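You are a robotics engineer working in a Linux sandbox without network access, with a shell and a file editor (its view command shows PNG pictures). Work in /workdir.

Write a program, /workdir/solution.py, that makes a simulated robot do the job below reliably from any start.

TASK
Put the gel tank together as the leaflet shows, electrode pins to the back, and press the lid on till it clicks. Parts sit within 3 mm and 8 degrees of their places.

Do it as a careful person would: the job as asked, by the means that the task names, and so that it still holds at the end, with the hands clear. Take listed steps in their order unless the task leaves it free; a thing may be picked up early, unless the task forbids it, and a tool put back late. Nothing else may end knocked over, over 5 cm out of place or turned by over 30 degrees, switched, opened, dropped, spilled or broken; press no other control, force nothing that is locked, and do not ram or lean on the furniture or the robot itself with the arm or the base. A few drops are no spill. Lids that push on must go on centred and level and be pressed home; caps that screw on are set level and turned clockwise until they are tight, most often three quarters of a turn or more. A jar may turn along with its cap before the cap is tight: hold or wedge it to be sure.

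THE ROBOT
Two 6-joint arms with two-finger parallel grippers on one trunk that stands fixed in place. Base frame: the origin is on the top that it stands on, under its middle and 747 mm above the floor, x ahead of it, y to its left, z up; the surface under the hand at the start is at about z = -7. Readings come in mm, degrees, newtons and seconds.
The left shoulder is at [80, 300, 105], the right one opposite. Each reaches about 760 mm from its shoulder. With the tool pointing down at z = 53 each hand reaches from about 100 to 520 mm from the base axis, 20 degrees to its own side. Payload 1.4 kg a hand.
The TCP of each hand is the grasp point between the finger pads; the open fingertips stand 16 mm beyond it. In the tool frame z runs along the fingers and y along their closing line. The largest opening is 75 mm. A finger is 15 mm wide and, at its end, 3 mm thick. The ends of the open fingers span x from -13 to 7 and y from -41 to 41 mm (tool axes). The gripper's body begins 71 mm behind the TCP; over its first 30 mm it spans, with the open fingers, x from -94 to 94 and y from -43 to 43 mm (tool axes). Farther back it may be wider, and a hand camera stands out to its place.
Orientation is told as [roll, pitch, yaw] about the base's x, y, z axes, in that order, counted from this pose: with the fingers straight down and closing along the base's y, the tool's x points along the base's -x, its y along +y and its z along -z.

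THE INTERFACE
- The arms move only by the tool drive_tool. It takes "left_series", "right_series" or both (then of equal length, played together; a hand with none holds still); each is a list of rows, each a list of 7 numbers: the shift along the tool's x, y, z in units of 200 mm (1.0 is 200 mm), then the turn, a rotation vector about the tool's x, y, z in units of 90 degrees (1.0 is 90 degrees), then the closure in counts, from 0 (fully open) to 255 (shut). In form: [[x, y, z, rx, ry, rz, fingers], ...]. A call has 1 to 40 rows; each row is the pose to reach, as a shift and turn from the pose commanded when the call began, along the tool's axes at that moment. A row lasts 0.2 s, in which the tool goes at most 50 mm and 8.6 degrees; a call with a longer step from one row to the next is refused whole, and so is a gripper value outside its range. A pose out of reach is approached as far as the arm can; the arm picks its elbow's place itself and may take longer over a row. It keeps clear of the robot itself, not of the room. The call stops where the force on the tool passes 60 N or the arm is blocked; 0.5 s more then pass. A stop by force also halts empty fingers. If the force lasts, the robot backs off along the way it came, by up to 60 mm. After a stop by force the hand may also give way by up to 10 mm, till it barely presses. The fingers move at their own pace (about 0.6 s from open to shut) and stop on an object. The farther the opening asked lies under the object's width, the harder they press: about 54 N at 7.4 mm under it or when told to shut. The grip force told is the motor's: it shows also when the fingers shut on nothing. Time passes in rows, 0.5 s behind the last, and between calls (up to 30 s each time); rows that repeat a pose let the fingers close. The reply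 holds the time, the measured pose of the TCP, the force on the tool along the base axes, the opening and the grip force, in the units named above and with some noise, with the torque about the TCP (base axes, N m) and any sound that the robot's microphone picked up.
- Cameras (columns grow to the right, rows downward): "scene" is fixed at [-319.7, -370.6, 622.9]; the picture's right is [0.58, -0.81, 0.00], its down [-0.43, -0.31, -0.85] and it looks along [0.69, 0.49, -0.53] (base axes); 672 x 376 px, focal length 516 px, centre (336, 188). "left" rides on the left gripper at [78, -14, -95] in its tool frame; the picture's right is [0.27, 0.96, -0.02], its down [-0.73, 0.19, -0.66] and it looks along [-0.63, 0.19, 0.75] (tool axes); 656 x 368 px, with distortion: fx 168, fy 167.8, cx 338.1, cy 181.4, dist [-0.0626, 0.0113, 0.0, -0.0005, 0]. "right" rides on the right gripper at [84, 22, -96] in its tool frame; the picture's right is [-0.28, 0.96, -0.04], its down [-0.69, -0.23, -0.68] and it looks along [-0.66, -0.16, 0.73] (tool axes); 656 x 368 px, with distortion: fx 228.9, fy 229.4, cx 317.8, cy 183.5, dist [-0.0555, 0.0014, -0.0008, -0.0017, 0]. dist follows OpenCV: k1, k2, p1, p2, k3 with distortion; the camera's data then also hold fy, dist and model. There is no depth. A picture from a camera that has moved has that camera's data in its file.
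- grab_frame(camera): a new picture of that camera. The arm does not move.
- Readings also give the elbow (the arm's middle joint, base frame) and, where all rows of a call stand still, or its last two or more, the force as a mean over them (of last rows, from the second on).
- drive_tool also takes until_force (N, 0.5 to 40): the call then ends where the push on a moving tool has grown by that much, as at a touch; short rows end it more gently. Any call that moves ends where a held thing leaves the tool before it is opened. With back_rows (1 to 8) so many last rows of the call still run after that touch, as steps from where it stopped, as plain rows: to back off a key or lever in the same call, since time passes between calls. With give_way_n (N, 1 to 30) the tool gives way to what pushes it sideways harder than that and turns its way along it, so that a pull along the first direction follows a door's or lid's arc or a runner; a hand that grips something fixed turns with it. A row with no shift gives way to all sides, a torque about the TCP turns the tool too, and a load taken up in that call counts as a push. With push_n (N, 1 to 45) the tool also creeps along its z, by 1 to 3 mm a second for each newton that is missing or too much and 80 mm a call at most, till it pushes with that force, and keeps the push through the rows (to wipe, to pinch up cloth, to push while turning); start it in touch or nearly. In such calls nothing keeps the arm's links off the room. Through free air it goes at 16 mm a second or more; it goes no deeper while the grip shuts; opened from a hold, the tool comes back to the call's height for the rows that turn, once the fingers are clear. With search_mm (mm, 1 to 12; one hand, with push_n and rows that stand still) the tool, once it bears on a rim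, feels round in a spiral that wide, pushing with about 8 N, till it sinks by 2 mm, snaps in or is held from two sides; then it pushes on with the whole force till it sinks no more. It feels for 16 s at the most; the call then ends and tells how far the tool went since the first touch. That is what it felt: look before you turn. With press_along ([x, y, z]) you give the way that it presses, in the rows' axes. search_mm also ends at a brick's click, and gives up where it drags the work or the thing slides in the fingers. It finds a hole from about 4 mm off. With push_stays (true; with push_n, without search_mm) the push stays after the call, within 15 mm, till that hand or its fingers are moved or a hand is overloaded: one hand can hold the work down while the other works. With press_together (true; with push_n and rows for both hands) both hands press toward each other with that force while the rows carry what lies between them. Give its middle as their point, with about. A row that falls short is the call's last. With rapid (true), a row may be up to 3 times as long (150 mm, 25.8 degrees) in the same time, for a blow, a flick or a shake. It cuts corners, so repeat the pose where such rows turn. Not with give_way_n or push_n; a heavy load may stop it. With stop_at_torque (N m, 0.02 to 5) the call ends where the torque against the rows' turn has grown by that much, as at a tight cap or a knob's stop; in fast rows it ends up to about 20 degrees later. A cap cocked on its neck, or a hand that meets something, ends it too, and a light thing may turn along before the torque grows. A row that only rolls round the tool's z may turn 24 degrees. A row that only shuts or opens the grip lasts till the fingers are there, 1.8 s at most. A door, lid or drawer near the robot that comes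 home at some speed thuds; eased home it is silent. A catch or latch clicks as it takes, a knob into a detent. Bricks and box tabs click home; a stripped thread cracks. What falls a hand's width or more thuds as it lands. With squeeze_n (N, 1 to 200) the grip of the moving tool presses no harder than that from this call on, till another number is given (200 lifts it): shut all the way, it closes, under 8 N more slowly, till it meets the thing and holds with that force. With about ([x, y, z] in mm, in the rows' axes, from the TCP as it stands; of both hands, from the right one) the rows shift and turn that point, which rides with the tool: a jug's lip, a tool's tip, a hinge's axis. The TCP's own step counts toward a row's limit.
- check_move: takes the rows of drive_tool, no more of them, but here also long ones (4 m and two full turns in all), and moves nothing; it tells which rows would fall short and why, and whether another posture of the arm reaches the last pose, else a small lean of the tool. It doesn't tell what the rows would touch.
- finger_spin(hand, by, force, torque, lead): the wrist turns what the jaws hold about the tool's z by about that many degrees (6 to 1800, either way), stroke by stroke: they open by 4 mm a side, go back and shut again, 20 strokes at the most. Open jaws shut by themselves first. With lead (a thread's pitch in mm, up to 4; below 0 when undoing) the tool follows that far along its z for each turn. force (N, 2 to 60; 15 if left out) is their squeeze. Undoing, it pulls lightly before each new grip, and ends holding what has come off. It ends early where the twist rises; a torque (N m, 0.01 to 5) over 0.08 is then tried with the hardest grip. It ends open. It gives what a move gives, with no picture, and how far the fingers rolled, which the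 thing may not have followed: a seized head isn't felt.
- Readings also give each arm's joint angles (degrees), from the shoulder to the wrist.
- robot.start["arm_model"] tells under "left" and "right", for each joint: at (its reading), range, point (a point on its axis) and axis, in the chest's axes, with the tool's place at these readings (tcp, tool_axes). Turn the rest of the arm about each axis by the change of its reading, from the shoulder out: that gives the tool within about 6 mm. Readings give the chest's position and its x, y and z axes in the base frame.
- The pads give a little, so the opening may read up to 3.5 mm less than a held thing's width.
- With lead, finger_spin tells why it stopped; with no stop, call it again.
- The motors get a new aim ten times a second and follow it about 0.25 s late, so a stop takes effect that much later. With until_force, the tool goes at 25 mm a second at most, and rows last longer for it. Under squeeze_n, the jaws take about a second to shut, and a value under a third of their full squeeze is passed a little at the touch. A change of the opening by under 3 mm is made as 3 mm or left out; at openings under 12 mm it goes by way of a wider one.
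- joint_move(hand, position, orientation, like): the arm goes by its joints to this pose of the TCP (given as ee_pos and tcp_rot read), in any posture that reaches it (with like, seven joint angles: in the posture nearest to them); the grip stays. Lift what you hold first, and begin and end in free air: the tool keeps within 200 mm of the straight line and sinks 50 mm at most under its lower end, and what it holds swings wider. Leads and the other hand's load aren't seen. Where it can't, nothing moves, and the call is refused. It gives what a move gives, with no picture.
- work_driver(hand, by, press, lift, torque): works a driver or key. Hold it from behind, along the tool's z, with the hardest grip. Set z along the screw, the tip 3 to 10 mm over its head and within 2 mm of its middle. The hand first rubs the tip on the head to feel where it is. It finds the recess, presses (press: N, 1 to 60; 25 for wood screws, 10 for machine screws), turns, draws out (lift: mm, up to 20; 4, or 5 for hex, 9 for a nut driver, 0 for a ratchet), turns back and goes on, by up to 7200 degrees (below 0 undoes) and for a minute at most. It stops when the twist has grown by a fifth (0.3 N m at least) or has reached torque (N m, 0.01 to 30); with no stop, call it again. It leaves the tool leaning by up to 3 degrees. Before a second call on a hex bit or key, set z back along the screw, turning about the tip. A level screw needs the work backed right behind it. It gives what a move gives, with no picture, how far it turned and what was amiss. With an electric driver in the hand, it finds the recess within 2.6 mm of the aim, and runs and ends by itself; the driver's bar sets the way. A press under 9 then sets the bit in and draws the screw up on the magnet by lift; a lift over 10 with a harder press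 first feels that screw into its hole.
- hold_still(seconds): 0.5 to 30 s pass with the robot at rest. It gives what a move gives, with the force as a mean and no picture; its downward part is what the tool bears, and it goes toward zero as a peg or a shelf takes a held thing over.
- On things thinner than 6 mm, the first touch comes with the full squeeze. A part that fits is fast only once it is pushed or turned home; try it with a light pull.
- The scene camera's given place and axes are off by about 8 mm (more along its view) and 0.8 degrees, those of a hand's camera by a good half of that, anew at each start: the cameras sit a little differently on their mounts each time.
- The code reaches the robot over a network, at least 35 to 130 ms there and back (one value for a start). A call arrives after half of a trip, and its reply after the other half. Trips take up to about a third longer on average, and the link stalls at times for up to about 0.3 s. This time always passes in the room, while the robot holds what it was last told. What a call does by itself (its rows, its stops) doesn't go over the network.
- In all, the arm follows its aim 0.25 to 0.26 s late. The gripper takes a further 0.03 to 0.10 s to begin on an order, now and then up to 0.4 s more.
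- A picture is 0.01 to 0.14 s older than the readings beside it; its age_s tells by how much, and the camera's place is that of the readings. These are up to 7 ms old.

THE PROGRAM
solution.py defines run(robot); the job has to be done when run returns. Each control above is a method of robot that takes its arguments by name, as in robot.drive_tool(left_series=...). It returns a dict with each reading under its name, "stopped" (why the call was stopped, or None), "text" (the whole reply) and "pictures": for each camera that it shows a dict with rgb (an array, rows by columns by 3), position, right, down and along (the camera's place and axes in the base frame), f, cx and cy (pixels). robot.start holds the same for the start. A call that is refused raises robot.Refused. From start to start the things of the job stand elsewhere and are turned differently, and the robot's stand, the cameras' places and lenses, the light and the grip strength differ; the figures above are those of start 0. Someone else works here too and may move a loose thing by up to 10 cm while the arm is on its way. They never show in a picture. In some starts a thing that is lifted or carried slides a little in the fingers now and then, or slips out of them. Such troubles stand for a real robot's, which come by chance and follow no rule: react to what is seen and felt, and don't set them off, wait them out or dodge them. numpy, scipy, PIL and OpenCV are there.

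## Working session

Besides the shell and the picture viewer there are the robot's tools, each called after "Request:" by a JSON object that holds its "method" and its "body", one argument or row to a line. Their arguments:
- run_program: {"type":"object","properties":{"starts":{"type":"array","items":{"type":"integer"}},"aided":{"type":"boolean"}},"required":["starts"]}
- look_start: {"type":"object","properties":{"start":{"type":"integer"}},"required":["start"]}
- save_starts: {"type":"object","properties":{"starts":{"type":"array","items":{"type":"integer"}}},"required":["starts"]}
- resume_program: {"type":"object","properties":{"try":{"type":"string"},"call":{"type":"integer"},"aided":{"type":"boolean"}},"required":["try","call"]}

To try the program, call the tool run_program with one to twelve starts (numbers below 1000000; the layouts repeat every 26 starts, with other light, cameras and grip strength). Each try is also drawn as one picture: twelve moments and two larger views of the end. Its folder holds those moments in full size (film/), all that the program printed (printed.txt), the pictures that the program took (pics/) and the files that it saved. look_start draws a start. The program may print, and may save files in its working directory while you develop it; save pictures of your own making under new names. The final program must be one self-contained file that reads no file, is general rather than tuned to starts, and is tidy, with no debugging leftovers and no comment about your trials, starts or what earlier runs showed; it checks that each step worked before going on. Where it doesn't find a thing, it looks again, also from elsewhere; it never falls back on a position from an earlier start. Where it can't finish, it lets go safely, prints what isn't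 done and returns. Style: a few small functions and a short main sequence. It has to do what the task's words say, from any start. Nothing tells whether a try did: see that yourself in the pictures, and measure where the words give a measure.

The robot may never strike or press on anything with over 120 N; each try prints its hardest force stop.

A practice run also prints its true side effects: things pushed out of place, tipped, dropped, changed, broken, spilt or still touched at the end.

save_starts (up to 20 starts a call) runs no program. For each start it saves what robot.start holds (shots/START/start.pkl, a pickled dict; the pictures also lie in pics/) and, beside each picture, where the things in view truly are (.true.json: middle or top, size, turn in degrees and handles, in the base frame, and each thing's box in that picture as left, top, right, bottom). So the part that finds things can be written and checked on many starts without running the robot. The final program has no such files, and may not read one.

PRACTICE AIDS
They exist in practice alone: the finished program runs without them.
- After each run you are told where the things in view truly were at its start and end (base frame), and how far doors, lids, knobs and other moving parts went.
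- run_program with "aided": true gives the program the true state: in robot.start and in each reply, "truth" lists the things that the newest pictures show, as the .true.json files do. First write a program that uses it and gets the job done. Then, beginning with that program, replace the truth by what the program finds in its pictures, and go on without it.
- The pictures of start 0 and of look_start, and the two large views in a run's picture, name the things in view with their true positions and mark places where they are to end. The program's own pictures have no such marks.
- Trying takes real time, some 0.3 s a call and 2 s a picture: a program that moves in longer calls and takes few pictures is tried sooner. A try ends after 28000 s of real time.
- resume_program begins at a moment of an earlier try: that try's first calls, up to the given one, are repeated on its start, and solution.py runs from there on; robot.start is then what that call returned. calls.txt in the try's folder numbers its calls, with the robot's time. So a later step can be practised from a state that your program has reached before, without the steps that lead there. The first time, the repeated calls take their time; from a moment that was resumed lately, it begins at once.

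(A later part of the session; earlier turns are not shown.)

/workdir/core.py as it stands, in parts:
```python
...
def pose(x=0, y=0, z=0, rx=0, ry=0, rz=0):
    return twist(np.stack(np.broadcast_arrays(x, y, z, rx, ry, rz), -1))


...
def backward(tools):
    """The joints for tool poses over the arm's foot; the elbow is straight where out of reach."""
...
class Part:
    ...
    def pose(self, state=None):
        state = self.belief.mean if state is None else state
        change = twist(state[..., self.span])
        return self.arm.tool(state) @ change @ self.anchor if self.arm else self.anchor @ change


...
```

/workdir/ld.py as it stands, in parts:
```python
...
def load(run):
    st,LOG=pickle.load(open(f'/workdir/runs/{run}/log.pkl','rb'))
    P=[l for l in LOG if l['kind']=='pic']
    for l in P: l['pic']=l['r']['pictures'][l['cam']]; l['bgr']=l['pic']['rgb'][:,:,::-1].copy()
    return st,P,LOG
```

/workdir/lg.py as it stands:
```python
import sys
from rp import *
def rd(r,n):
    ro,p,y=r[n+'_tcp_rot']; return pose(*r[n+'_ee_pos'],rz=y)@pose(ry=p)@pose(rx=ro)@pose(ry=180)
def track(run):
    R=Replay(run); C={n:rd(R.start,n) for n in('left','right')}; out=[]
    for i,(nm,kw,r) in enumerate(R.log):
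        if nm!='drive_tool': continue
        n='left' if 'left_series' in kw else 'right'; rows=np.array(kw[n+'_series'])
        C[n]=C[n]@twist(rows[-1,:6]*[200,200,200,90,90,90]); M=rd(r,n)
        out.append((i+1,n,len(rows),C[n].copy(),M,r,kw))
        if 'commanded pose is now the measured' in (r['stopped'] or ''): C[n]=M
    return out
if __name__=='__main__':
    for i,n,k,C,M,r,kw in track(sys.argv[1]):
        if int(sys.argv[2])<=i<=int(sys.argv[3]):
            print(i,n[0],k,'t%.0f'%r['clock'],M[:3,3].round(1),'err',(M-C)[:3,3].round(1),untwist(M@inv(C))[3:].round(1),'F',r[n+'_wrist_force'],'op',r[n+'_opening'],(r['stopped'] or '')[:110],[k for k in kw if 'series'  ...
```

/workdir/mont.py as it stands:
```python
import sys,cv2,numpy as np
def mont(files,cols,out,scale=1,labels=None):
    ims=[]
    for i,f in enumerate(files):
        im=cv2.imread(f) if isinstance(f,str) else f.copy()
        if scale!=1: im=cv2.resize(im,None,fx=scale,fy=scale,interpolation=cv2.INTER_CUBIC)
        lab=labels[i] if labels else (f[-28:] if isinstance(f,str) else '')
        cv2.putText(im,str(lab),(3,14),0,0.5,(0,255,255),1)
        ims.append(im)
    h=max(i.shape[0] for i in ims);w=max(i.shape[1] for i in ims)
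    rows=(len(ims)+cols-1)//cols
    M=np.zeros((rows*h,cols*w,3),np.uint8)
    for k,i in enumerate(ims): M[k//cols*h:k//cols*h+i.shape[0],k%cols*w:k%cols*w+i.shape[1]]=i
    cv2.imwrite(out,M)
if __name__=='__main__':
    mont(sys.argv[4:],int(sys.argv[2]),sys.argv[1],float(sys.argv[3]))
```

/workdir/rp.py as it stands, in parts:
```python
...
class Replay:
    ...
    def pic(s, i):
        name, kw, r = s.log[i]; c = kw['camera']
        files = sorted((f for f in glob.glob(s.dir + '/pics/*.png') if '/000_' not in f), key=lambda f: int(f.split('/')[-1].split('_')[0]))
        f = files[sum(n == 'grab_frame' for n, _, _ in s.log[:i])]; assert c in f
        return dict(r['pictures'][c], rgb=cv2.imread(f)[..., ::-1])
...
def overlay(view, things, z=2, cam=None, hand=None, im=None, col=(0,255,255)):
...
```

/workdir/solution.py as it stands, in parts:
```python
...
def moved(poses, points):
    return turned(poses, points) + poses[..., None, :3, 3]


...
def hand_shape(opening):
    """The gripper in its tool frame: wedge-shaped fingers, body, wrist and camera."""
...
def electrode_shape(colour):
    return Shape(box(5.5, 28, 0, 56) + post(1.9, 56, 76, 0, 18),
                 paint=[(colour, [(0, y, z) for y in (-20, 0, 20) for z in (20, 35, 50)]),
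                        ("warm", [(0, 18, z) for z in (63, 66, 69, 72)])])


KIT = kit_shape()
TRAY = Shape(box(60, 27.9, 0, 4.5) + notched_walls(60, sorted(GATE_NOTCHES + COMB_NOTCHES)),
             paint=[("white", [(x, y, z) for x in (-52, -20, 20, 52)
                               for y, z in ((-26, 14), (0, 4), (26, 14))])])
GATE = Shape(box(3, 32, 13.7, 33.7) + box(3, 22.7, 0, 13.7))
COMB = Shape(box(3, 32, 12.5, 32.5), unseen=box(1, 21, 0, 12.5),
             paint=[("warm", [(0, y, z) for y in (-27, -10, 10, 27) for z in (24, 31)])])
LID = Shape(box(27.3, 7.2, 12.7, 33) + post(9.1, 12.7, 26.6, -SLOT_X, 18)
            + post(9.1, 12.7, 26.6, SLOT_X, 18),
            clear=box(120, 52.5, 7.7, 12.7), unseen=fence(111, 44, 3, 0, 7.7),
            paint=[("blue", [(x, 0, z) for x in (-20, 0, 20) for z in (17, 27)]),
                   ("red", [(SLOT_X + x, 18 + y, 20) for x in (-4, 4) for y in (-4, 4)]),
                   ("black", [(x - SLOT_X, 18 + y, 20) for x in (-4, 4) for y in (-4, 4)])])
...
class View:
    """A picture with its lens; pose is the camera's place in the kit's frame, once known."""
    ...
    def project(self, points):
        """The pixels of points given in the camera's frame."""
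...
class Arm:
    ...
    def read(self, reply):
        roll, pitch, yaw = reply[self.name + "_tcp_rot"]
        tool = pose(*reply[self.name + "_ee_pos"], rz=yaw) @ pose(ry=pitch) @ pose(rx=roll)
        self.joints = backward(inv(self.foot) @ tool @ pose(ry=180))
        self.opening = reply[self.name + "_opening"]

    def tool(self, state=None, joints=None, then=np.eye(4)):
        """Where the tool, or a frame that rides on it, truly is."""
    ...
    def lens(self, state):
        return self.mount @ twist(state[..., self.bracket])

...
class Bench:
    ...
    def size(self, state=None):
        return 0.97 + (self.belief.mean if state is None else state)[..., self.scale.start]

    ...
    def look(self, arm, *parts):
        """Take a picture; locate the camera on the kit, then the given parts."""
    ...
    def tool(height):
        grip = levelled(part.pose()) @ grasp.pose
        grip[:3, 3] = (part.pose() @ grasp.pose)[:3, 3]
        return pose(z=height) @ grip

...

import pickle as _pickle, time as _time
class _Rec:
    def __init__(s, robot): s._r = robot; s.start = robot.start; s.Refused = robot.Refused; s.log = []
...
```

Request:
{"method": "run_program", "body": {
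  "starts": [6,22,3],
  "aided": true
}}

```text
start 6: the program crashed; ended at 179 s after 91 calls; force stops 1, the hardest at 61 N; side effects: geltank board is still touched; picture: runs/011_start6/film.png
truly, at the start (base frame, mm): black electrode middle [277.0, 153.0, 40.0], turned -95.0 degrees; red electrode middle [423.0, -215.0, 40.0], turned -92.0 degrees; gel casting tray middle [444.0, 199.0, 15.0], turned 70.0 degrees; casting gate middle [282.0, -191.0, 23.0], turned 88.0 degrees; casting gate middle [281.0, -226.0, 23.0], turned 88.0 degrees; yellow gel comb middle [328.0, 192.0, 24.0], turned 88.0 degrees; green gel comb middle [331.0, 256.0, 24.0], turned 88.0 degrees; orange gel comb middle [330.0, 224.0, 24.0], turned 88.0 degrees; gel tank lid middle [365.0, -409.0, 16.0], turned -130.0 degrees; teal lab t-shirt middle [441.0, 448.0, 39.0], its own corners (two of the hem, then the upper outer ends) [[445.0, 354.0, -2.0], [423.0, 459.0, -4.0], [566.0, 362.0, 7.0], [378.0, 382.0, -4.0]], the middle of its top edge [478.0, 557.0, -1.0], 12% lying open; gel tank middle [348.0, -40.0, 36.0], turned -92.0 degrees; gel tank kit board middle [348.0, -40.0, 12.0], turned -92.0 degrees; gel tank leaflet middle [619.0, -53.0, 128.0], turned -94.0 degrees
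truly, at the end (base frame, mm): black electrode middle [277.0, 153.0, 40.0], turned -95.0 degrees; red electrode middle [423.0, -215.0, 40.0], turned -92.0 degrees; gel casting tray middle [445.0, 199.0, 15.0], turned 70.0 degrees; casting gate middle [282.0, -191.0, 23.0], turned 88.0 degrees; casting gate middle [281.0, -226.0, 23.0], turned 88.0 degrees; yellow gel comb middle [328.0, 192.0, 24.0], turned 88.0 degrees; green gel comb middle [331.0, 256.0, 24.0], turned 88.0 degrees; orange gel comb middle [330.0, 224.0, 24.0], turned 88.0 degrees; gel tank lid middle [365.0, -409.0, 16.0], turned -130.0 degrees; gel tank middle [348.0, -40.0, 36.0], turned -92.0 degrees; gel tank kit board middle [348.0, -40.0, 12.0], turned -92.0 degrees; teal lab t-shirt middle [441.0, 448.0, 39.0], its own corners (two of the hem, then the upper outer ends) [[445.0, 354.0, -2.0], [423.0, 459.0, -4.0], [566.0, 362.0, 7.0], [378.0, 382.0, -4.0]], the middle of its top edge [478.0, 557.0, -1.0], 12% lying open; gel tank leaflet middle [619.0, -53.0, 128.0], turned -94.0 degrees
real 149 cpu 5
Traceback (most recent call last):
  File "solution.py", line 1240, in run
    try: _run(REC)
         ~~~~^^^^^
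  File "solution.py", line 1209, in run
    note('%d aim %s read %s seen %s %s F %s sc %.2f' % (d, arm.aim()[:3, 3], before[:3, 3], arm.tool()[:3, 3], untwist(inv(before) @ arm.tool())[3:], r['right_mean force'], v.score))
                                                                                                                                                      ~^^^^^^^^^^^^^^^^^^^^
KeyError: 'right_mean force'

start 22: the program ran to its end; ended at 186 s after 98 calls; force stops 0; side effects: none; picture: runs/011_start22/film.png
truly, at the start (base frame, mm): black electrode middle [283.0, 167.0, 44.0], turned -90.0 degrees; red electrode middle [460.0, -157.0, 44.0], turned -91.0 degrees; gel casting tray middle [486.0, 241.0, 19.0], turned 169.0 degrees; casting gate middle [309.0, -161.0, 27.0], turned 90.0 degrees; casting gate middle [310.0, -196.0, 27.0], turned 90.0 degrees; yellow gel comb middle [337.0, 228.0, 28.0], turned 90.0 degrees; green gel comb middle [337.0, 294.0, 28.0], turned -90.0 degrees; orange gel comb middle [337.0, 261.0, 28.0], turned 90.0 degrees; gel tank lid middle [381.0, -261.0, 22.0], turned 6.0 degrees; teal lab t-shirt middle [438.0, 487.0, 42.0], its own corners (two of the hem, then the upper outer ends) [[447.0, 393.0, 2.0], [419.0, 497.0, 0.0], [567.0, 407.0, 10.0], [379.0, 418.0, -1.0]], the middle of its top edge [470.0, 597.0, 3.0], 12% lying open; gel tank middle [368.0, -5.0, 40.0], turned -90.0 degrees; gel tank kit board middle [368.0, -5.0, 15.0], turned -90.0 degrees; gel tank leaflet middle [637.0, -17.0, 131.0], turned -90.0 degrees
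truly, at the end (base frame, mm): black electrode middle [283.0, 168.0, 44.0], turned -90.0 degrees; red electrode middle [460.0, -157.0, 44.0], turned -91.0 degrees; gel casting tray middle [487.0, 241.0, 19.0], turned 169.0 degrees; casting gate middle [309.0, -160.0, 27.0], turned 90.0 degrees; casting gate middle [310.0, -196.0, 27.0], turned 90.0 degrees; yellow gel comb middle [337.0, 229.0, 28.0], turned 90.0 degrees; green gel comb middle [337.0, 294.0, 28.0], turned -90.0 degrees; orange gel comb middle [337.0, 261.0, 28.0], turned 90.0 degrees; gel tank lid middle [381.0, -260.0, 22.0], turned 6.0 degrees; teal lab t-shirt middle [438.0, 487.0, 42.0], its own corners (two of the hem, then the upper outer ends) [[447.0, 393.0, 2.0], [419.0, 497.0, 0.0], [567.0, 407.0, 10.0], [379.0, 418.0, -1.0]], the middle of its top edge [470.0, 597.0, 3.0], 12% lying open
real 165 cpu 6

start 3: the program crashed; ended at 167 s after 89 calls; force stops 1, the hardest at 63 N; side effects: geltank board is still touched; picture: runs/011_start3/film.png
truly, at the start (base frame, mm): black electrode middle [258.0, 0.0, 39.0], turned 84.0 degrees; red electrode middle [417.0, -325.0, 39.0], turned 88.0 degrees; gel casting tray middle [437.0, 129.0, 14.0], turned 154.0 degrees; casting gate middle [274.0, -302.0, 22.0], turned 88.0 degrees; casting gate middle [272.0, -338.0, 22.0], turned 88.0 degrees; yellow gel comb middle [316.0, 88.0, 23.0], turned 88.0 degrees; green gel comb middle [318.0, 154.0, 23.0], turned -92.0 degrees; orange gel comb middle [317.0, 121.0, 23.0], turned -92.0 degrees; gel tank lid middle [340.0, -506.0, 15.0], turned -10.0 degrees; teal lab t-shirt middle [427.0, 341.0, 36.0], its own corners (two of the hem, then the upper outer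 ends) [[432.0, 247.0, -3.0], [408.0, 352.0, -5.0], [553.0, 256.0, 5.0], [365.0, 274.0, -6.0]], the middle of its top edge [462.0, 450.0, -3.0], 12% lying open; gel tank middle [338.0, -148.0, 35.0], turned -92.0 degrees; gel tank kit board middle [338.0, -148.0, 10.0], turned -92.0 degrees; gel tank leaflet middle [614.0, -194.0, 126.0], turned -92.0 degrees
truly, at the end (base frame, mm): black electrode middle [258.0, 0.0, 39.0], turned 84.0 degrees; red electrode middle [417.0, -325.0, 39.0], turned 88.0 degrees; gel casting tray middle [437.0, 129.0, 14.0], turned 154.0 degrees; casting gate middle [274.0, -302.0, 22.0], turned 88.0 degrees; casting gate middle [272.0, -338.0, 22.0], turned 88.0 degrees; yellow gel comb middle [316.0, 88.0, 23.0], turned 88.0 degrees; green gel comb middle [318.0, 154.0, 23.0], turned -92.0 degrees; orange gel comb middle [317.0, 121.0, 23.0], turned -92.0 degrees; gel tank lid middle [340.0, -506.0, 15.0], turned -10.0 degrees; gel tank middle [338.0, -148.0, 35.0], turned -92.0 degrees; gel tank kit board middle [338.0, -148.0, 10.0], turned -92.0 degrees; teal lab t-shirt middle [427.0, 341.0, 37.0], its own corners (two of the hem, then the upper outer ends) [[432.0, 247.0, -3.0], [408.0, 352.0, -5.0], [553.0, 257.0, 5.0], [365.0, 274.0, -6.0]], the middle of its top edge [462.0, 450.0, -3.0], 12% lying open; gel tank leaflet middle [614.0, -194.0, 126.0], turned -92.0 degrees
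real 159 cpu 5
Traceback (most recent call last):
  File "solution.py", line 1240, in run
    try: _run(REC)
         ~~~~^^^^^
  File "solution.py", line 1209, in run
    note('%d aim %s read %s seen %s %s F %s sc %.2f' % (d, arm.aim()[:3, 3], before[:3, 3], arm.tool()[:3, 3], untwist(inv(before) @ arm.tool())[3:], r['right_mean force'], v.score))
                                                                                                                                                      ~^^^^^^^^^^^^^^^^^^^^
KeyError: 'right_mean force'
```

```bash
cd /workdir && cat > t.py <<'E'
from lg import *
np.set_printoptions(precision=2,floatmode='fixed',sign=' ')
for run in ('011_start6','011_start22','011_start3'):
    T=track(run); N=[l.split() for l in open(f'runs/{run}/notes.txt')][:7]; print(run)
    for a,b in zip(N,N[1:]):
        S=[t for t in T if int(a[0])<t[0]<=int(b[0])]
        E=np.array([(t[4]-t[3])[:3,3] for t in S]); Q=np.array([backward(inv(pose(60,-300))@t[4])-backward(inv(pose(60,-300))@t[3]) for t in S])
        print('%-8s'%a[1],'mean',E.mean(0),'sd',E.std(0),'q',Q.mean(0),'sd',Q.std(0))
        if a[1]=='descend' and run=='011_start6': print(E.T)
    print(''.join(open(f'runs/{run}/notes.txt').readlines()[7:]).replace('  ',' '))
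E
python3 t.py
```

```text
011_start6
hold     mean [ 0.95 -0.83  1.27] sd [ 0.00  0.00  0.00] q [-0.27 -0.21 -0.03  0.07 -0.11 -0.25] sd [ 0.00  0.00  0.00  0.00  0.00  0.00]
direct   mean [-0.17 -0.27 -0.45] sd [ 0.71  0.75  1.22] q [-0.07 -0.10  0.24 -0.22 -0.14 -0.17] sd [ 0.16  0.20  0.17  0.18  0.04  0.17]
shake    mean [ 0.25  0.08  0.21] sd [ 0.32  0.27  0.29] q [-0.04  0.02 -0.07  0.03 -0.03 -0.03] sd [ 0.04  0.08  0.07  0.09  0.06  0.07]
shake2   mean [ 0.12 -0.14  0.10] sd [ 0.44  0.45  0.42] q [-0.05  0.00 -0.02  0.03 -0.04 -0.07] sd [ 0.09  0.09  0.11  0.13  0.11  0.13]
above    mean [ 0.37  0.61  2.69] sd [ 0.28  0.41  0.80] q [ 0.07 -0.40 -0.15  0.11  0.14  0.22] sd [ 0.07  0.08  0.22  0.22  0.08  0.10]
descend  mean [ 0.76  0.27  2.02] sd [ 0.36  0.71  1.35] q [-0.02 -0.29 -0.12  0.07  0.12  0.07] sd [ 0.04  0.10  0.30  0.22  0.02  0.03]
[[ 0.15  0.65  0.05  0.85  1.05  1.05  0.75  1.25  0.85  1.05  0.65]
 [-1.63  0.07 -0.33  0.17  0.67  0.87  0.37  1.17  0.67  0.57  0.37]
 [-1.93  2.27  2.87  2.47  3.57  2.17  2.67  2.27  1.47  2.07  2.37]]
 69 [ -1.9 -108.4  22.0]
 71 3 aim [ -1.3 -109.9  16.3] read [ -1.4 -108.4  18.1] seen [ -1.7 -108.7  18.2] [0.0 0.0 0.0] F [0.33, 0.23, 1.18] sc 0.56
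 73 3 aim [ -1.4 -109.6  13.2] read [ -1.3 -108.7  17.5] seen [ -1.7 -108.6  17.5] [ 0.1 -0.0 0.0] F [-0.48, -0.61, 4.1] sc 0.58
 75 3 aim [ -1.4 -109.6  10.2] read [ -1.1 -108.6  17.5] seen [ -1.7 -108.6  17.5] [ 0.1 -0.1 0.0] F [1.07, 1.29, 5.5] sc 0.58
 77 3 aim [ -1.2 -109.4  7.3] read [ -1.3 -108.8  17.4] seen [ -1.7 -108.6  17.5] [ 0.1 -0.1 0.0] F [1.27, 1.05, 7.85] sc 0.58
 79 3 aim [ -1.1 -109.2  4.3] read [ -1.2 -108.9  17.3] seen [ -1.7 -108.6  17.5] [ 0.1 -0.1 0.0] F [1.46, 1.45, 10.25] sc 0.57
 81 5 aim [ -0.9 -109.6  -0.5] read [ -1.4 -108.5  17.0] seen [ -1.7 -108.6  17.5] [ 0.1 -0.0 -0.0] F [0.66, 1.04, 12.45] sc 0.57
 83 10 aim [ -0.3 -109.0 -10.1] read [ -1.7 -109.0  16.5] seen [ -1.6 -108.7  17.5] [ 0.1 -0.1 0.1] F [0.32, -0.05, 18.85] sc 0.57
 85 10 aim [ -0.1 -108.4 -19.5] read [ -1.6 -109.4  15.7] seen [ -1.5 -108.7  17.5] [ 0.1 -0.1 0.1] F [-1.02, -2.24, 25.3] sc 0.56
 87 20 aim [ -1.5 -106.1 -34.8] read [  0.4 -111.5  10.6] seen [ -1.2 -108.7  17.5] [-0.7 -0.5 0.2] F [-1.74, -5.61, 35.0] sc 0.54
 89 20 aim [ -0.9 -105.8 -54.0] read [  0.2 -111.4  9.5] seen [ -1.1 -108.8  17.6] [-0.7 -0.4 0.3] F [-3.47, -7.64, 48.52] sc 0.55

011_start22
hold     mean [ 0.20 -0.40  2.14] sd [ 0.00  0.00  0.00] q [-0.21 -0.41  0.07  0.03 -0.31 -0.10] sd [ 0.00  0.00  0.00  0.00  0.00  0.00]
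direct   mean [-0.40 -0.34 -1.13] sd [ 1.16  1.22  0.81] q [-0.12  0.27 -0.07  0.17 -0.29  0.01] sd [ 0.19  0.26  0.26  0.16  0.03  0.18]
shake    mean [-0.19 -0.21 -0.02] sd [ 0.25  0.31  0.43] q [ 0.00  0.06 -0.07  0.13 -0.01 -0.08] sd [ 0.03  0.11  0.11  0.09  0.08  0.07]
shake2   mean [ 0.09 -0.01  0.14] sd [ 0.31  0.35  0.51] q [-0.01  0.04 -0.08  0.07 -0.00 -0.03] sd [ 0.04  0.09  0.09  0.14  0.09  0.09]
above    mean [-0.19  0.86  3.68] sd [ 0.49  0.31  0.62] q [ 0.22 -0.35 -0.40  0.42  0.26  0.25] sd [ 0.07  0.12  0.17  0.15  0.05  0.13]
descend  mean [ 0.07  0.80  3.27] sd [ 0.46  0.40  1.04] q [ 0.19 -0.27 -0.42  0.44  0.31  0.37] sd [ 0.04  0.07  0.27  0.23  0.03  0.07]
 69 [ -0.9 -110.2  23.0]
 71 3 aim [ -0.4 -111.2  16.4] read [ -0.4 -110.1  19.1] seen [ -1.0 -110.4  19.0] [ 0.2 -0.1 0.1] F [0.03, 0.15, 1.2] sc 0.52
 73 3 aim [  0.3 -110.7  13.4] read [ -0.9 -110.4  16.7] seen [ -0.9 -110.2  16.6] [ 0.1 -0.1 0.1] F [0.45, -0.43, 2.41] sc 0.54
 75 3 aim [  0.1 -110.9  10.5] read [ -0.8 -110.2  16.6] seen [ -1.0 -110.2  16.6] [ 0.1 -0.1 -0.0] F [0.76, 1.01, 3.5] sc 0.55
 77 3 aim [  0.1 -110.8  7.5] read [ -0.8 -110.1  16.6] seen [ -1.0 -110.2  16.6] [ 0.1 -0.0 -0.0] F [0.78, 0.9, 4.7] sc 0.54
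 79 3 aim [  0.1 -110.7  4.6] read [ -0.8 -110.2  16.4] seen [ -1.0 -110.2  16.7] [ 0.1 -0.0 -0.0] F [0.7, 0.12, 6.85] sc 0.54
 81 5 aim [  0.2 -110.8  -0.4] read [ -0.7 -110.1  16.4] seen [ -0.9 -110.2  16.6] [ 0.1 -0.0 0.1] F [1.34, 1.67, 9.86] sc 0.54
 83 10 aim [  0.2 -110.7 -10.2] read [ -0.6 -110.0  16.1] seen [ -0.8 -110.3  16.7] [0.1 0.0 0.0] F [1.29, 1.67, 14.74] sc 0.53
 85 10 aim [  0.6 -110.3 -20.1] read [ -0.8 -110.4  15.9] seen [ -0.7 -110.3  16.7] [0.1 0.0 0.1] F [0.3, -0.03, 19.39] sc 0.53
 87 20 aim [  0.9 -109.2 -38.4] read [ -0.9 -111.3  13.9] seen [ -0.5 -110.4  16.7] [-0.2 -0.1 0.2] F [-1.14, -3.24, 28.77] sc 0.53
 89 20 aim [ -1.0 -107.6 -54.9] read [  1.1 -112.7  10.2] seen [ -0.5 -110.4  16.8] [-0.6 -0.3 0.3] F [-2.03, -4.93, 38.25] sc 0.51
 91 20 aim [ -0.6 -107.2 -74.8] read [  0.9 -112.7  9.7] seen [ -0.5 -110.3  16.6] [-0.8 -0.6 0.3] F [-3.13, -7.91, 49.92] sc 0.53
 93 -60 aim [  0.8 -109.9 -19.9] read [ -0.8 -110.7  15.8] seen [ -0.5 -110.3  16.7] [0.1 0.2 0.2] F [-1.71, -5.34, 17.1] sc 0.51
 95 -20 aim [  0.9 -110.2  -0.0] read [ -1.0 -110.7  16.2] seen [ -0.6 -110.3  16.8] [0.0 0.2 0.2] F [-2.8, -5.81, 5.69] sc 0.52
 97 -15 aim [  0.8 -110.5  14.7] read [ -1.0 -110.9  19.4] seen [ -0.6 -110.7  19.5] [0.0 0.2 0.2] F [-2.78, -3.88, -0.26] sc 0.52

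011_start3
hold     mean [-0.46 -1.42  0.20] sd [ 0.00  0.00  0.00] q [-0.24 -0.17  0.09  0.23 -0.10 -0.11] sd [ 0.00  0.00  0.00  0.00  0.00  0.00]
direct   mean [-0.51 -0.71 -0.21] sd [ 0.74  0.91  0.79] q [-0.13  0.05  0.00  0.18 -0.13 -0.08] sd [ 0.18  0.20  0.24  0.16  0.09  0.19]
shake    mean [-0.22 -0.18 -0.05] sd [ 0.54  0.37  0.38] q [ 0.02 -0.00  0.01  0.05  0.01 -0.05] sd [ 0.08  0.07  0.09  0.07  0.09  0.08]
shake2   mean [-0.35 -0.00 -0.34] sd [ 0.36  0.29  0.14] q [ 0.02  0.03  0.05 -0.01 -0.05 -0.01] sd [ 0.12  0.15  0.13  0.11  0.13  0.20]
above    mean [ 0.02  0.10  1.47] sd [ 0.52  0.50  0.61] q [ 0.05 -0.26 -0.12  0.17  0.05  0.02] sd [ 0.13  0.19  0.16  0.15  0.13  0.11]
descend  mean [ 0.84  0.47  1.47] sd [ 0.30  0.27  0.95] q [-0.05 -0.08 -0.27  0.12 -0.02 -0.16] sd [ 0.05  0.10  0.18  0.16  0.03  0.06]
 69 [ -1.2 -108.4  21.0]
 71 3 aim [ -1.1 -108.8  16.1] read [ -1.1 -109.0  17.6] seen [ -0.8 -108.9  17.5] [ 0.1 -0.1 0.1] F [0.32, -0.09, 1.56] sc 0.46
 73 3 aim [ -1.3 -108.9  13.3] read [ -0.8 -109.0  17.4] seen [ -0.8 -108.9  17.5] [ 0.1 -0.0 0.0] F [-0.05, -0.14, 3.78] sc 0.46
 75 3 aim [ -1.0 -108.7  10.5] read [ -1.0 -109.2  17.2] seen [ -0.8 -108.9  17.4] [ 0.1 -0.2 0.1] F [-0.75, -1.69, 6.67] sc 0.46
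 77 3 aim [ -1.1 -108.6  7.6] read [ -0.9 -109.2  17.2] seen [ -0.8 -108.9  17.4] [ 0.1 -0.1 0.1] F [-0.8, -1.07, 9.92] sc 0.46
 79 3 aim [ -1.3 -108.6  4.7] read [ -0.7 -109.2  17.1] seen [ -0.9 -108.9  17.4] [ 0.1 -0.1 0.0] F [-1.16, -1.31, 12.0] sc 0.47
 81 5 aim [ -1.5 -108.6  0.3] read [ -0.5 -109.1  16.5] seen [ -0.9 -108.9  17.4] [ 0.1 -0.1 0.0] F [-2.01, -1.96, 17.23] sc 0.47
 83 10 aim [ -1.3 -107.8  -7.9] read [ -0.5 -109.9  14.7] seen [ -0.8 -108.9  17.4] [-0.1 -0.3 0.1] F [-2.18, -2.83, 27.29] sc 0.47
 85 10 aim [ -3.1 -106.4 -15.1] read [  1.3 -111.3  12.0] seen [ -0.9 -108.9  17.3] [-0.5 -0.7 0.2] F [-4.04, -4.5, 33.57] sc 0.47
 87 20 aim [ -2.8 -105.8 -33.2] read [  1.2 -111.7  10.2] seen [ -0.7 -108.9  17.3] [-0.6 -0.8 0.2] F [-5.73, -7.88, 54.62] sc 0.46
```

```bash
cd /workdir
cat > rv.py <<'E'
"""replay a run with its own solution code, caching every look"""
import sys,os
from rp import *
def replay(run):
    f=f'v/{run}.looks.pkl'
    if not os.path.exists(f):
        src=open(f'runs/{run}/solution.py' if os.path.exists(f'runs/{run}/solution.py') else 'solution.py').read().split('\nimport pickle as _pickle')[0]
        g={'note':lambda *a,**k:None,'__name__':'x'}; exec(src,g); R=Replay(run); out=[]; look=g['Bench'].look
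        def spy(b,arm,*parts,**k):
            v=look(b,arm,*parts,**k)
            out.append(dict(i=R.i,pose=v.pose,tool=arm.tool(),lens=arm.lens(b.belief.mean),op=arm.opening,size=b.size(),score=v.score,
                 parts=[(p.name,p.pose(),p.score,p in parts,p.arm is not None) for p in b.parts if p.anchor is not None]))
            return v
        g['Bench'].look=spy
        try: g['run'](R)
        except (End,g['Trouble']) as e: print('end:',e,R.i)
        pickle.dump(out,open(f,'wb'))
    return pickle.load(open(f,'rb'))
SH={'tray':TRAY,'gate':GATE,'comb':COMB,'lid':LID,'red electrode':electrode_shape('red'),'black electrode':electrode_shape('black')}
def show(run,calls,z=4,half=(70,55),cols=4,full=False):
    L={l['i']:l for l in replay(run)}; R=Replay(run); ims=[]
    for i in calls:
        l=L[i]; v=View(R.pic(i-1)); v.pose=l['pose']
        im=overlay(v,[(KIT,np.eye(4))]+[(SH[p[0]],p[1]) for p in l['parts']],z,None,(hand_shape(round(l['op'])),inv(l['lens']) ))
        if not full:
            p=[p for p in l['parts'] if p[3]][-1]; c=v.project(moved(inv(v.pose)@p[1],SH[p[0]].points)).mean(0); h=np.array(half)*v.picture['f']/170
            im=cv2.resize(cv2.getRectSubPix(im,tuple((2*h*z).astype(int)),tuple(c*z)),(2*half[0]*z,2*half[1]*z),interpolation=cv2.INTER_AREA)
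        ims.append(im)
    mont(ims,cols,'v/a.png',1,[f'{i}' for i in calls])
if __name__=='__main__':
    a=sys.argv[2:]
    if a and a[0]=='full': show(sys.argv[1],list(map(int,a[1:])),1,cols=3,full=True)
    elif a: show(sys.argv[1],list(map(int,a)),4,(55,55))
    else: replay(sys.argv[1])
E
ls runs/010_start6; python3 rv.py 010_start22 & python3 rv.py 010_start6 62 65 68 74 77 81 88 108; wait; grep -E "sight" runs/010_start6/notes.txt | head -8 | cut -c1-60
```

```text
calls.txt
film
film.png
log.pkl
notes.txt
pics
printed.txt
solution.py
end: the left arm was stopped: stopped in row 2 (left hand): the force on the tool passed its limit at 63 N (the readings are from after the stop); the commanded pose is now the measured one 186
end: the gate is not where it was 473
 62 sight red electrode sc 0.65 at [175.4  86.1  -0.8   0.3 
 65 sight red electrode sc 0.64 at [175.1  86.9  -1.5   0.4 
 70 sight red electrode sc 0.67 at [175.3  87.4  -1.9   0.5 
 76 sight red electrode sc 0.73 at [175.0  88.0  -1.2   1.5 
 79 sight red electrode sc 0.8 at [174.9  87.6  98.6   0.6  
 81 sight red electrode sc 0.76 at [92.6  1.6 94.1 -0.9  0.1
 83 sight red electrode sc 0.64 at [91.9  0.1 35.2 -0.3  0.6
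 88 sight red electrode sc 0.61 at [92.3  0.8 32.0  0.0 -0.3Traceback (most recent call last):
  File "/workdir/rv.py", line 33, in <module>
    elif a: show(sys.argv[1],list(map(int,a)),4,(55,55))
            ~~~~^^^^^^^^^^^^^^^^^^^^^^^^^^^^^^^^^^^^^^^^
  File "/workdir/rv.py", line 23, in show
    l=L[i]; v=View(R.pic(i-1)); v.pose=l['pose']
      ~^^^
KeyError: 68
```

```bash
cd /workdir && wc -l src/*.py && cat build.sh dev.py
```

```text
  247 src/1_geometry.py
  228 src/2_vision.py
  187 src/3_arm.py
  124 src/4_bench.py
  210 src/5_find.py
   73 src/6_plan.py
  103 src/7_act.py
 1172 total
#!/bin/bash
cd /workdir
cat src/*.py > core.py
if [ "$1" = dev ]; then shift; cat core.py "$@" dev.py > solution.py; else cp core.py solution.py; fi
python3 -c "import solution; solution.run" && wc -l solution.py


import pickle as _pickle, time as _time
class _Rec:
    def __init__(s, robot): s._r = robot; s.start = robot.start; s.Refused = robot.Refused; s.log = []
    def __getattr__(s, name):
        def call(**kw):
            r = getattr(s._r, name)(**kw)
            keep = dict(r)
            if r.get('pictures'):
                keep['pictures'] = {c: {k: v for k, v in p.items() if k != 'rgb'} for c, p in r['pictures'].items()}
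            s.log.append((name, kw, keep)); return r
        return call
_run = run
np.set_printoptions(precision=1, suppress=True, linewidth=200, floatmode='fixed')
_LINES = []
def note(tag, part=None, goal=None):
    s = '%3d %s' % (len(REC.log), tag)
    last = next((r for n, k, r in REC.log[::-1] if n != 'grab_frame'), REC.start)
    if part is not None and part.anchor is not None:
        w = part.pose(); s += ' %s sc %s at %s' % (part.name, part.score and round(part.score, 2), untwist(w if goal is None else inv(goal) @ w))
        name = next(k for n, k, r in REC.log[::-1] if n == 'drive_tool'); name = 'left' if 'left_series' in name else 'right'
        s += ' op %.1f F %s' % (last[name + '_opening'], np.array(last.get(name + '_mean force', last[name + '_wrist_force'])))
        if part.arm: s += ' hand %s' % part.belief.mean[part.span]
    _LINES.append(s)
def run(robot):
    global REC
    REC = _Rec(robot); t = _time.time()
    try: _run(REC)
    except Trouble as e: print('TROUBLE', e)
    finally:
        _pickle.dump((robot.start, REC.log), open('log.pkl', 'wb'))
        open('notes.txt', 'w').write('\n'.join(_LINES) + '\n')
        print('real %.0f cpu %.0f' % (_time.time() - t, _time.process_time()))
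```

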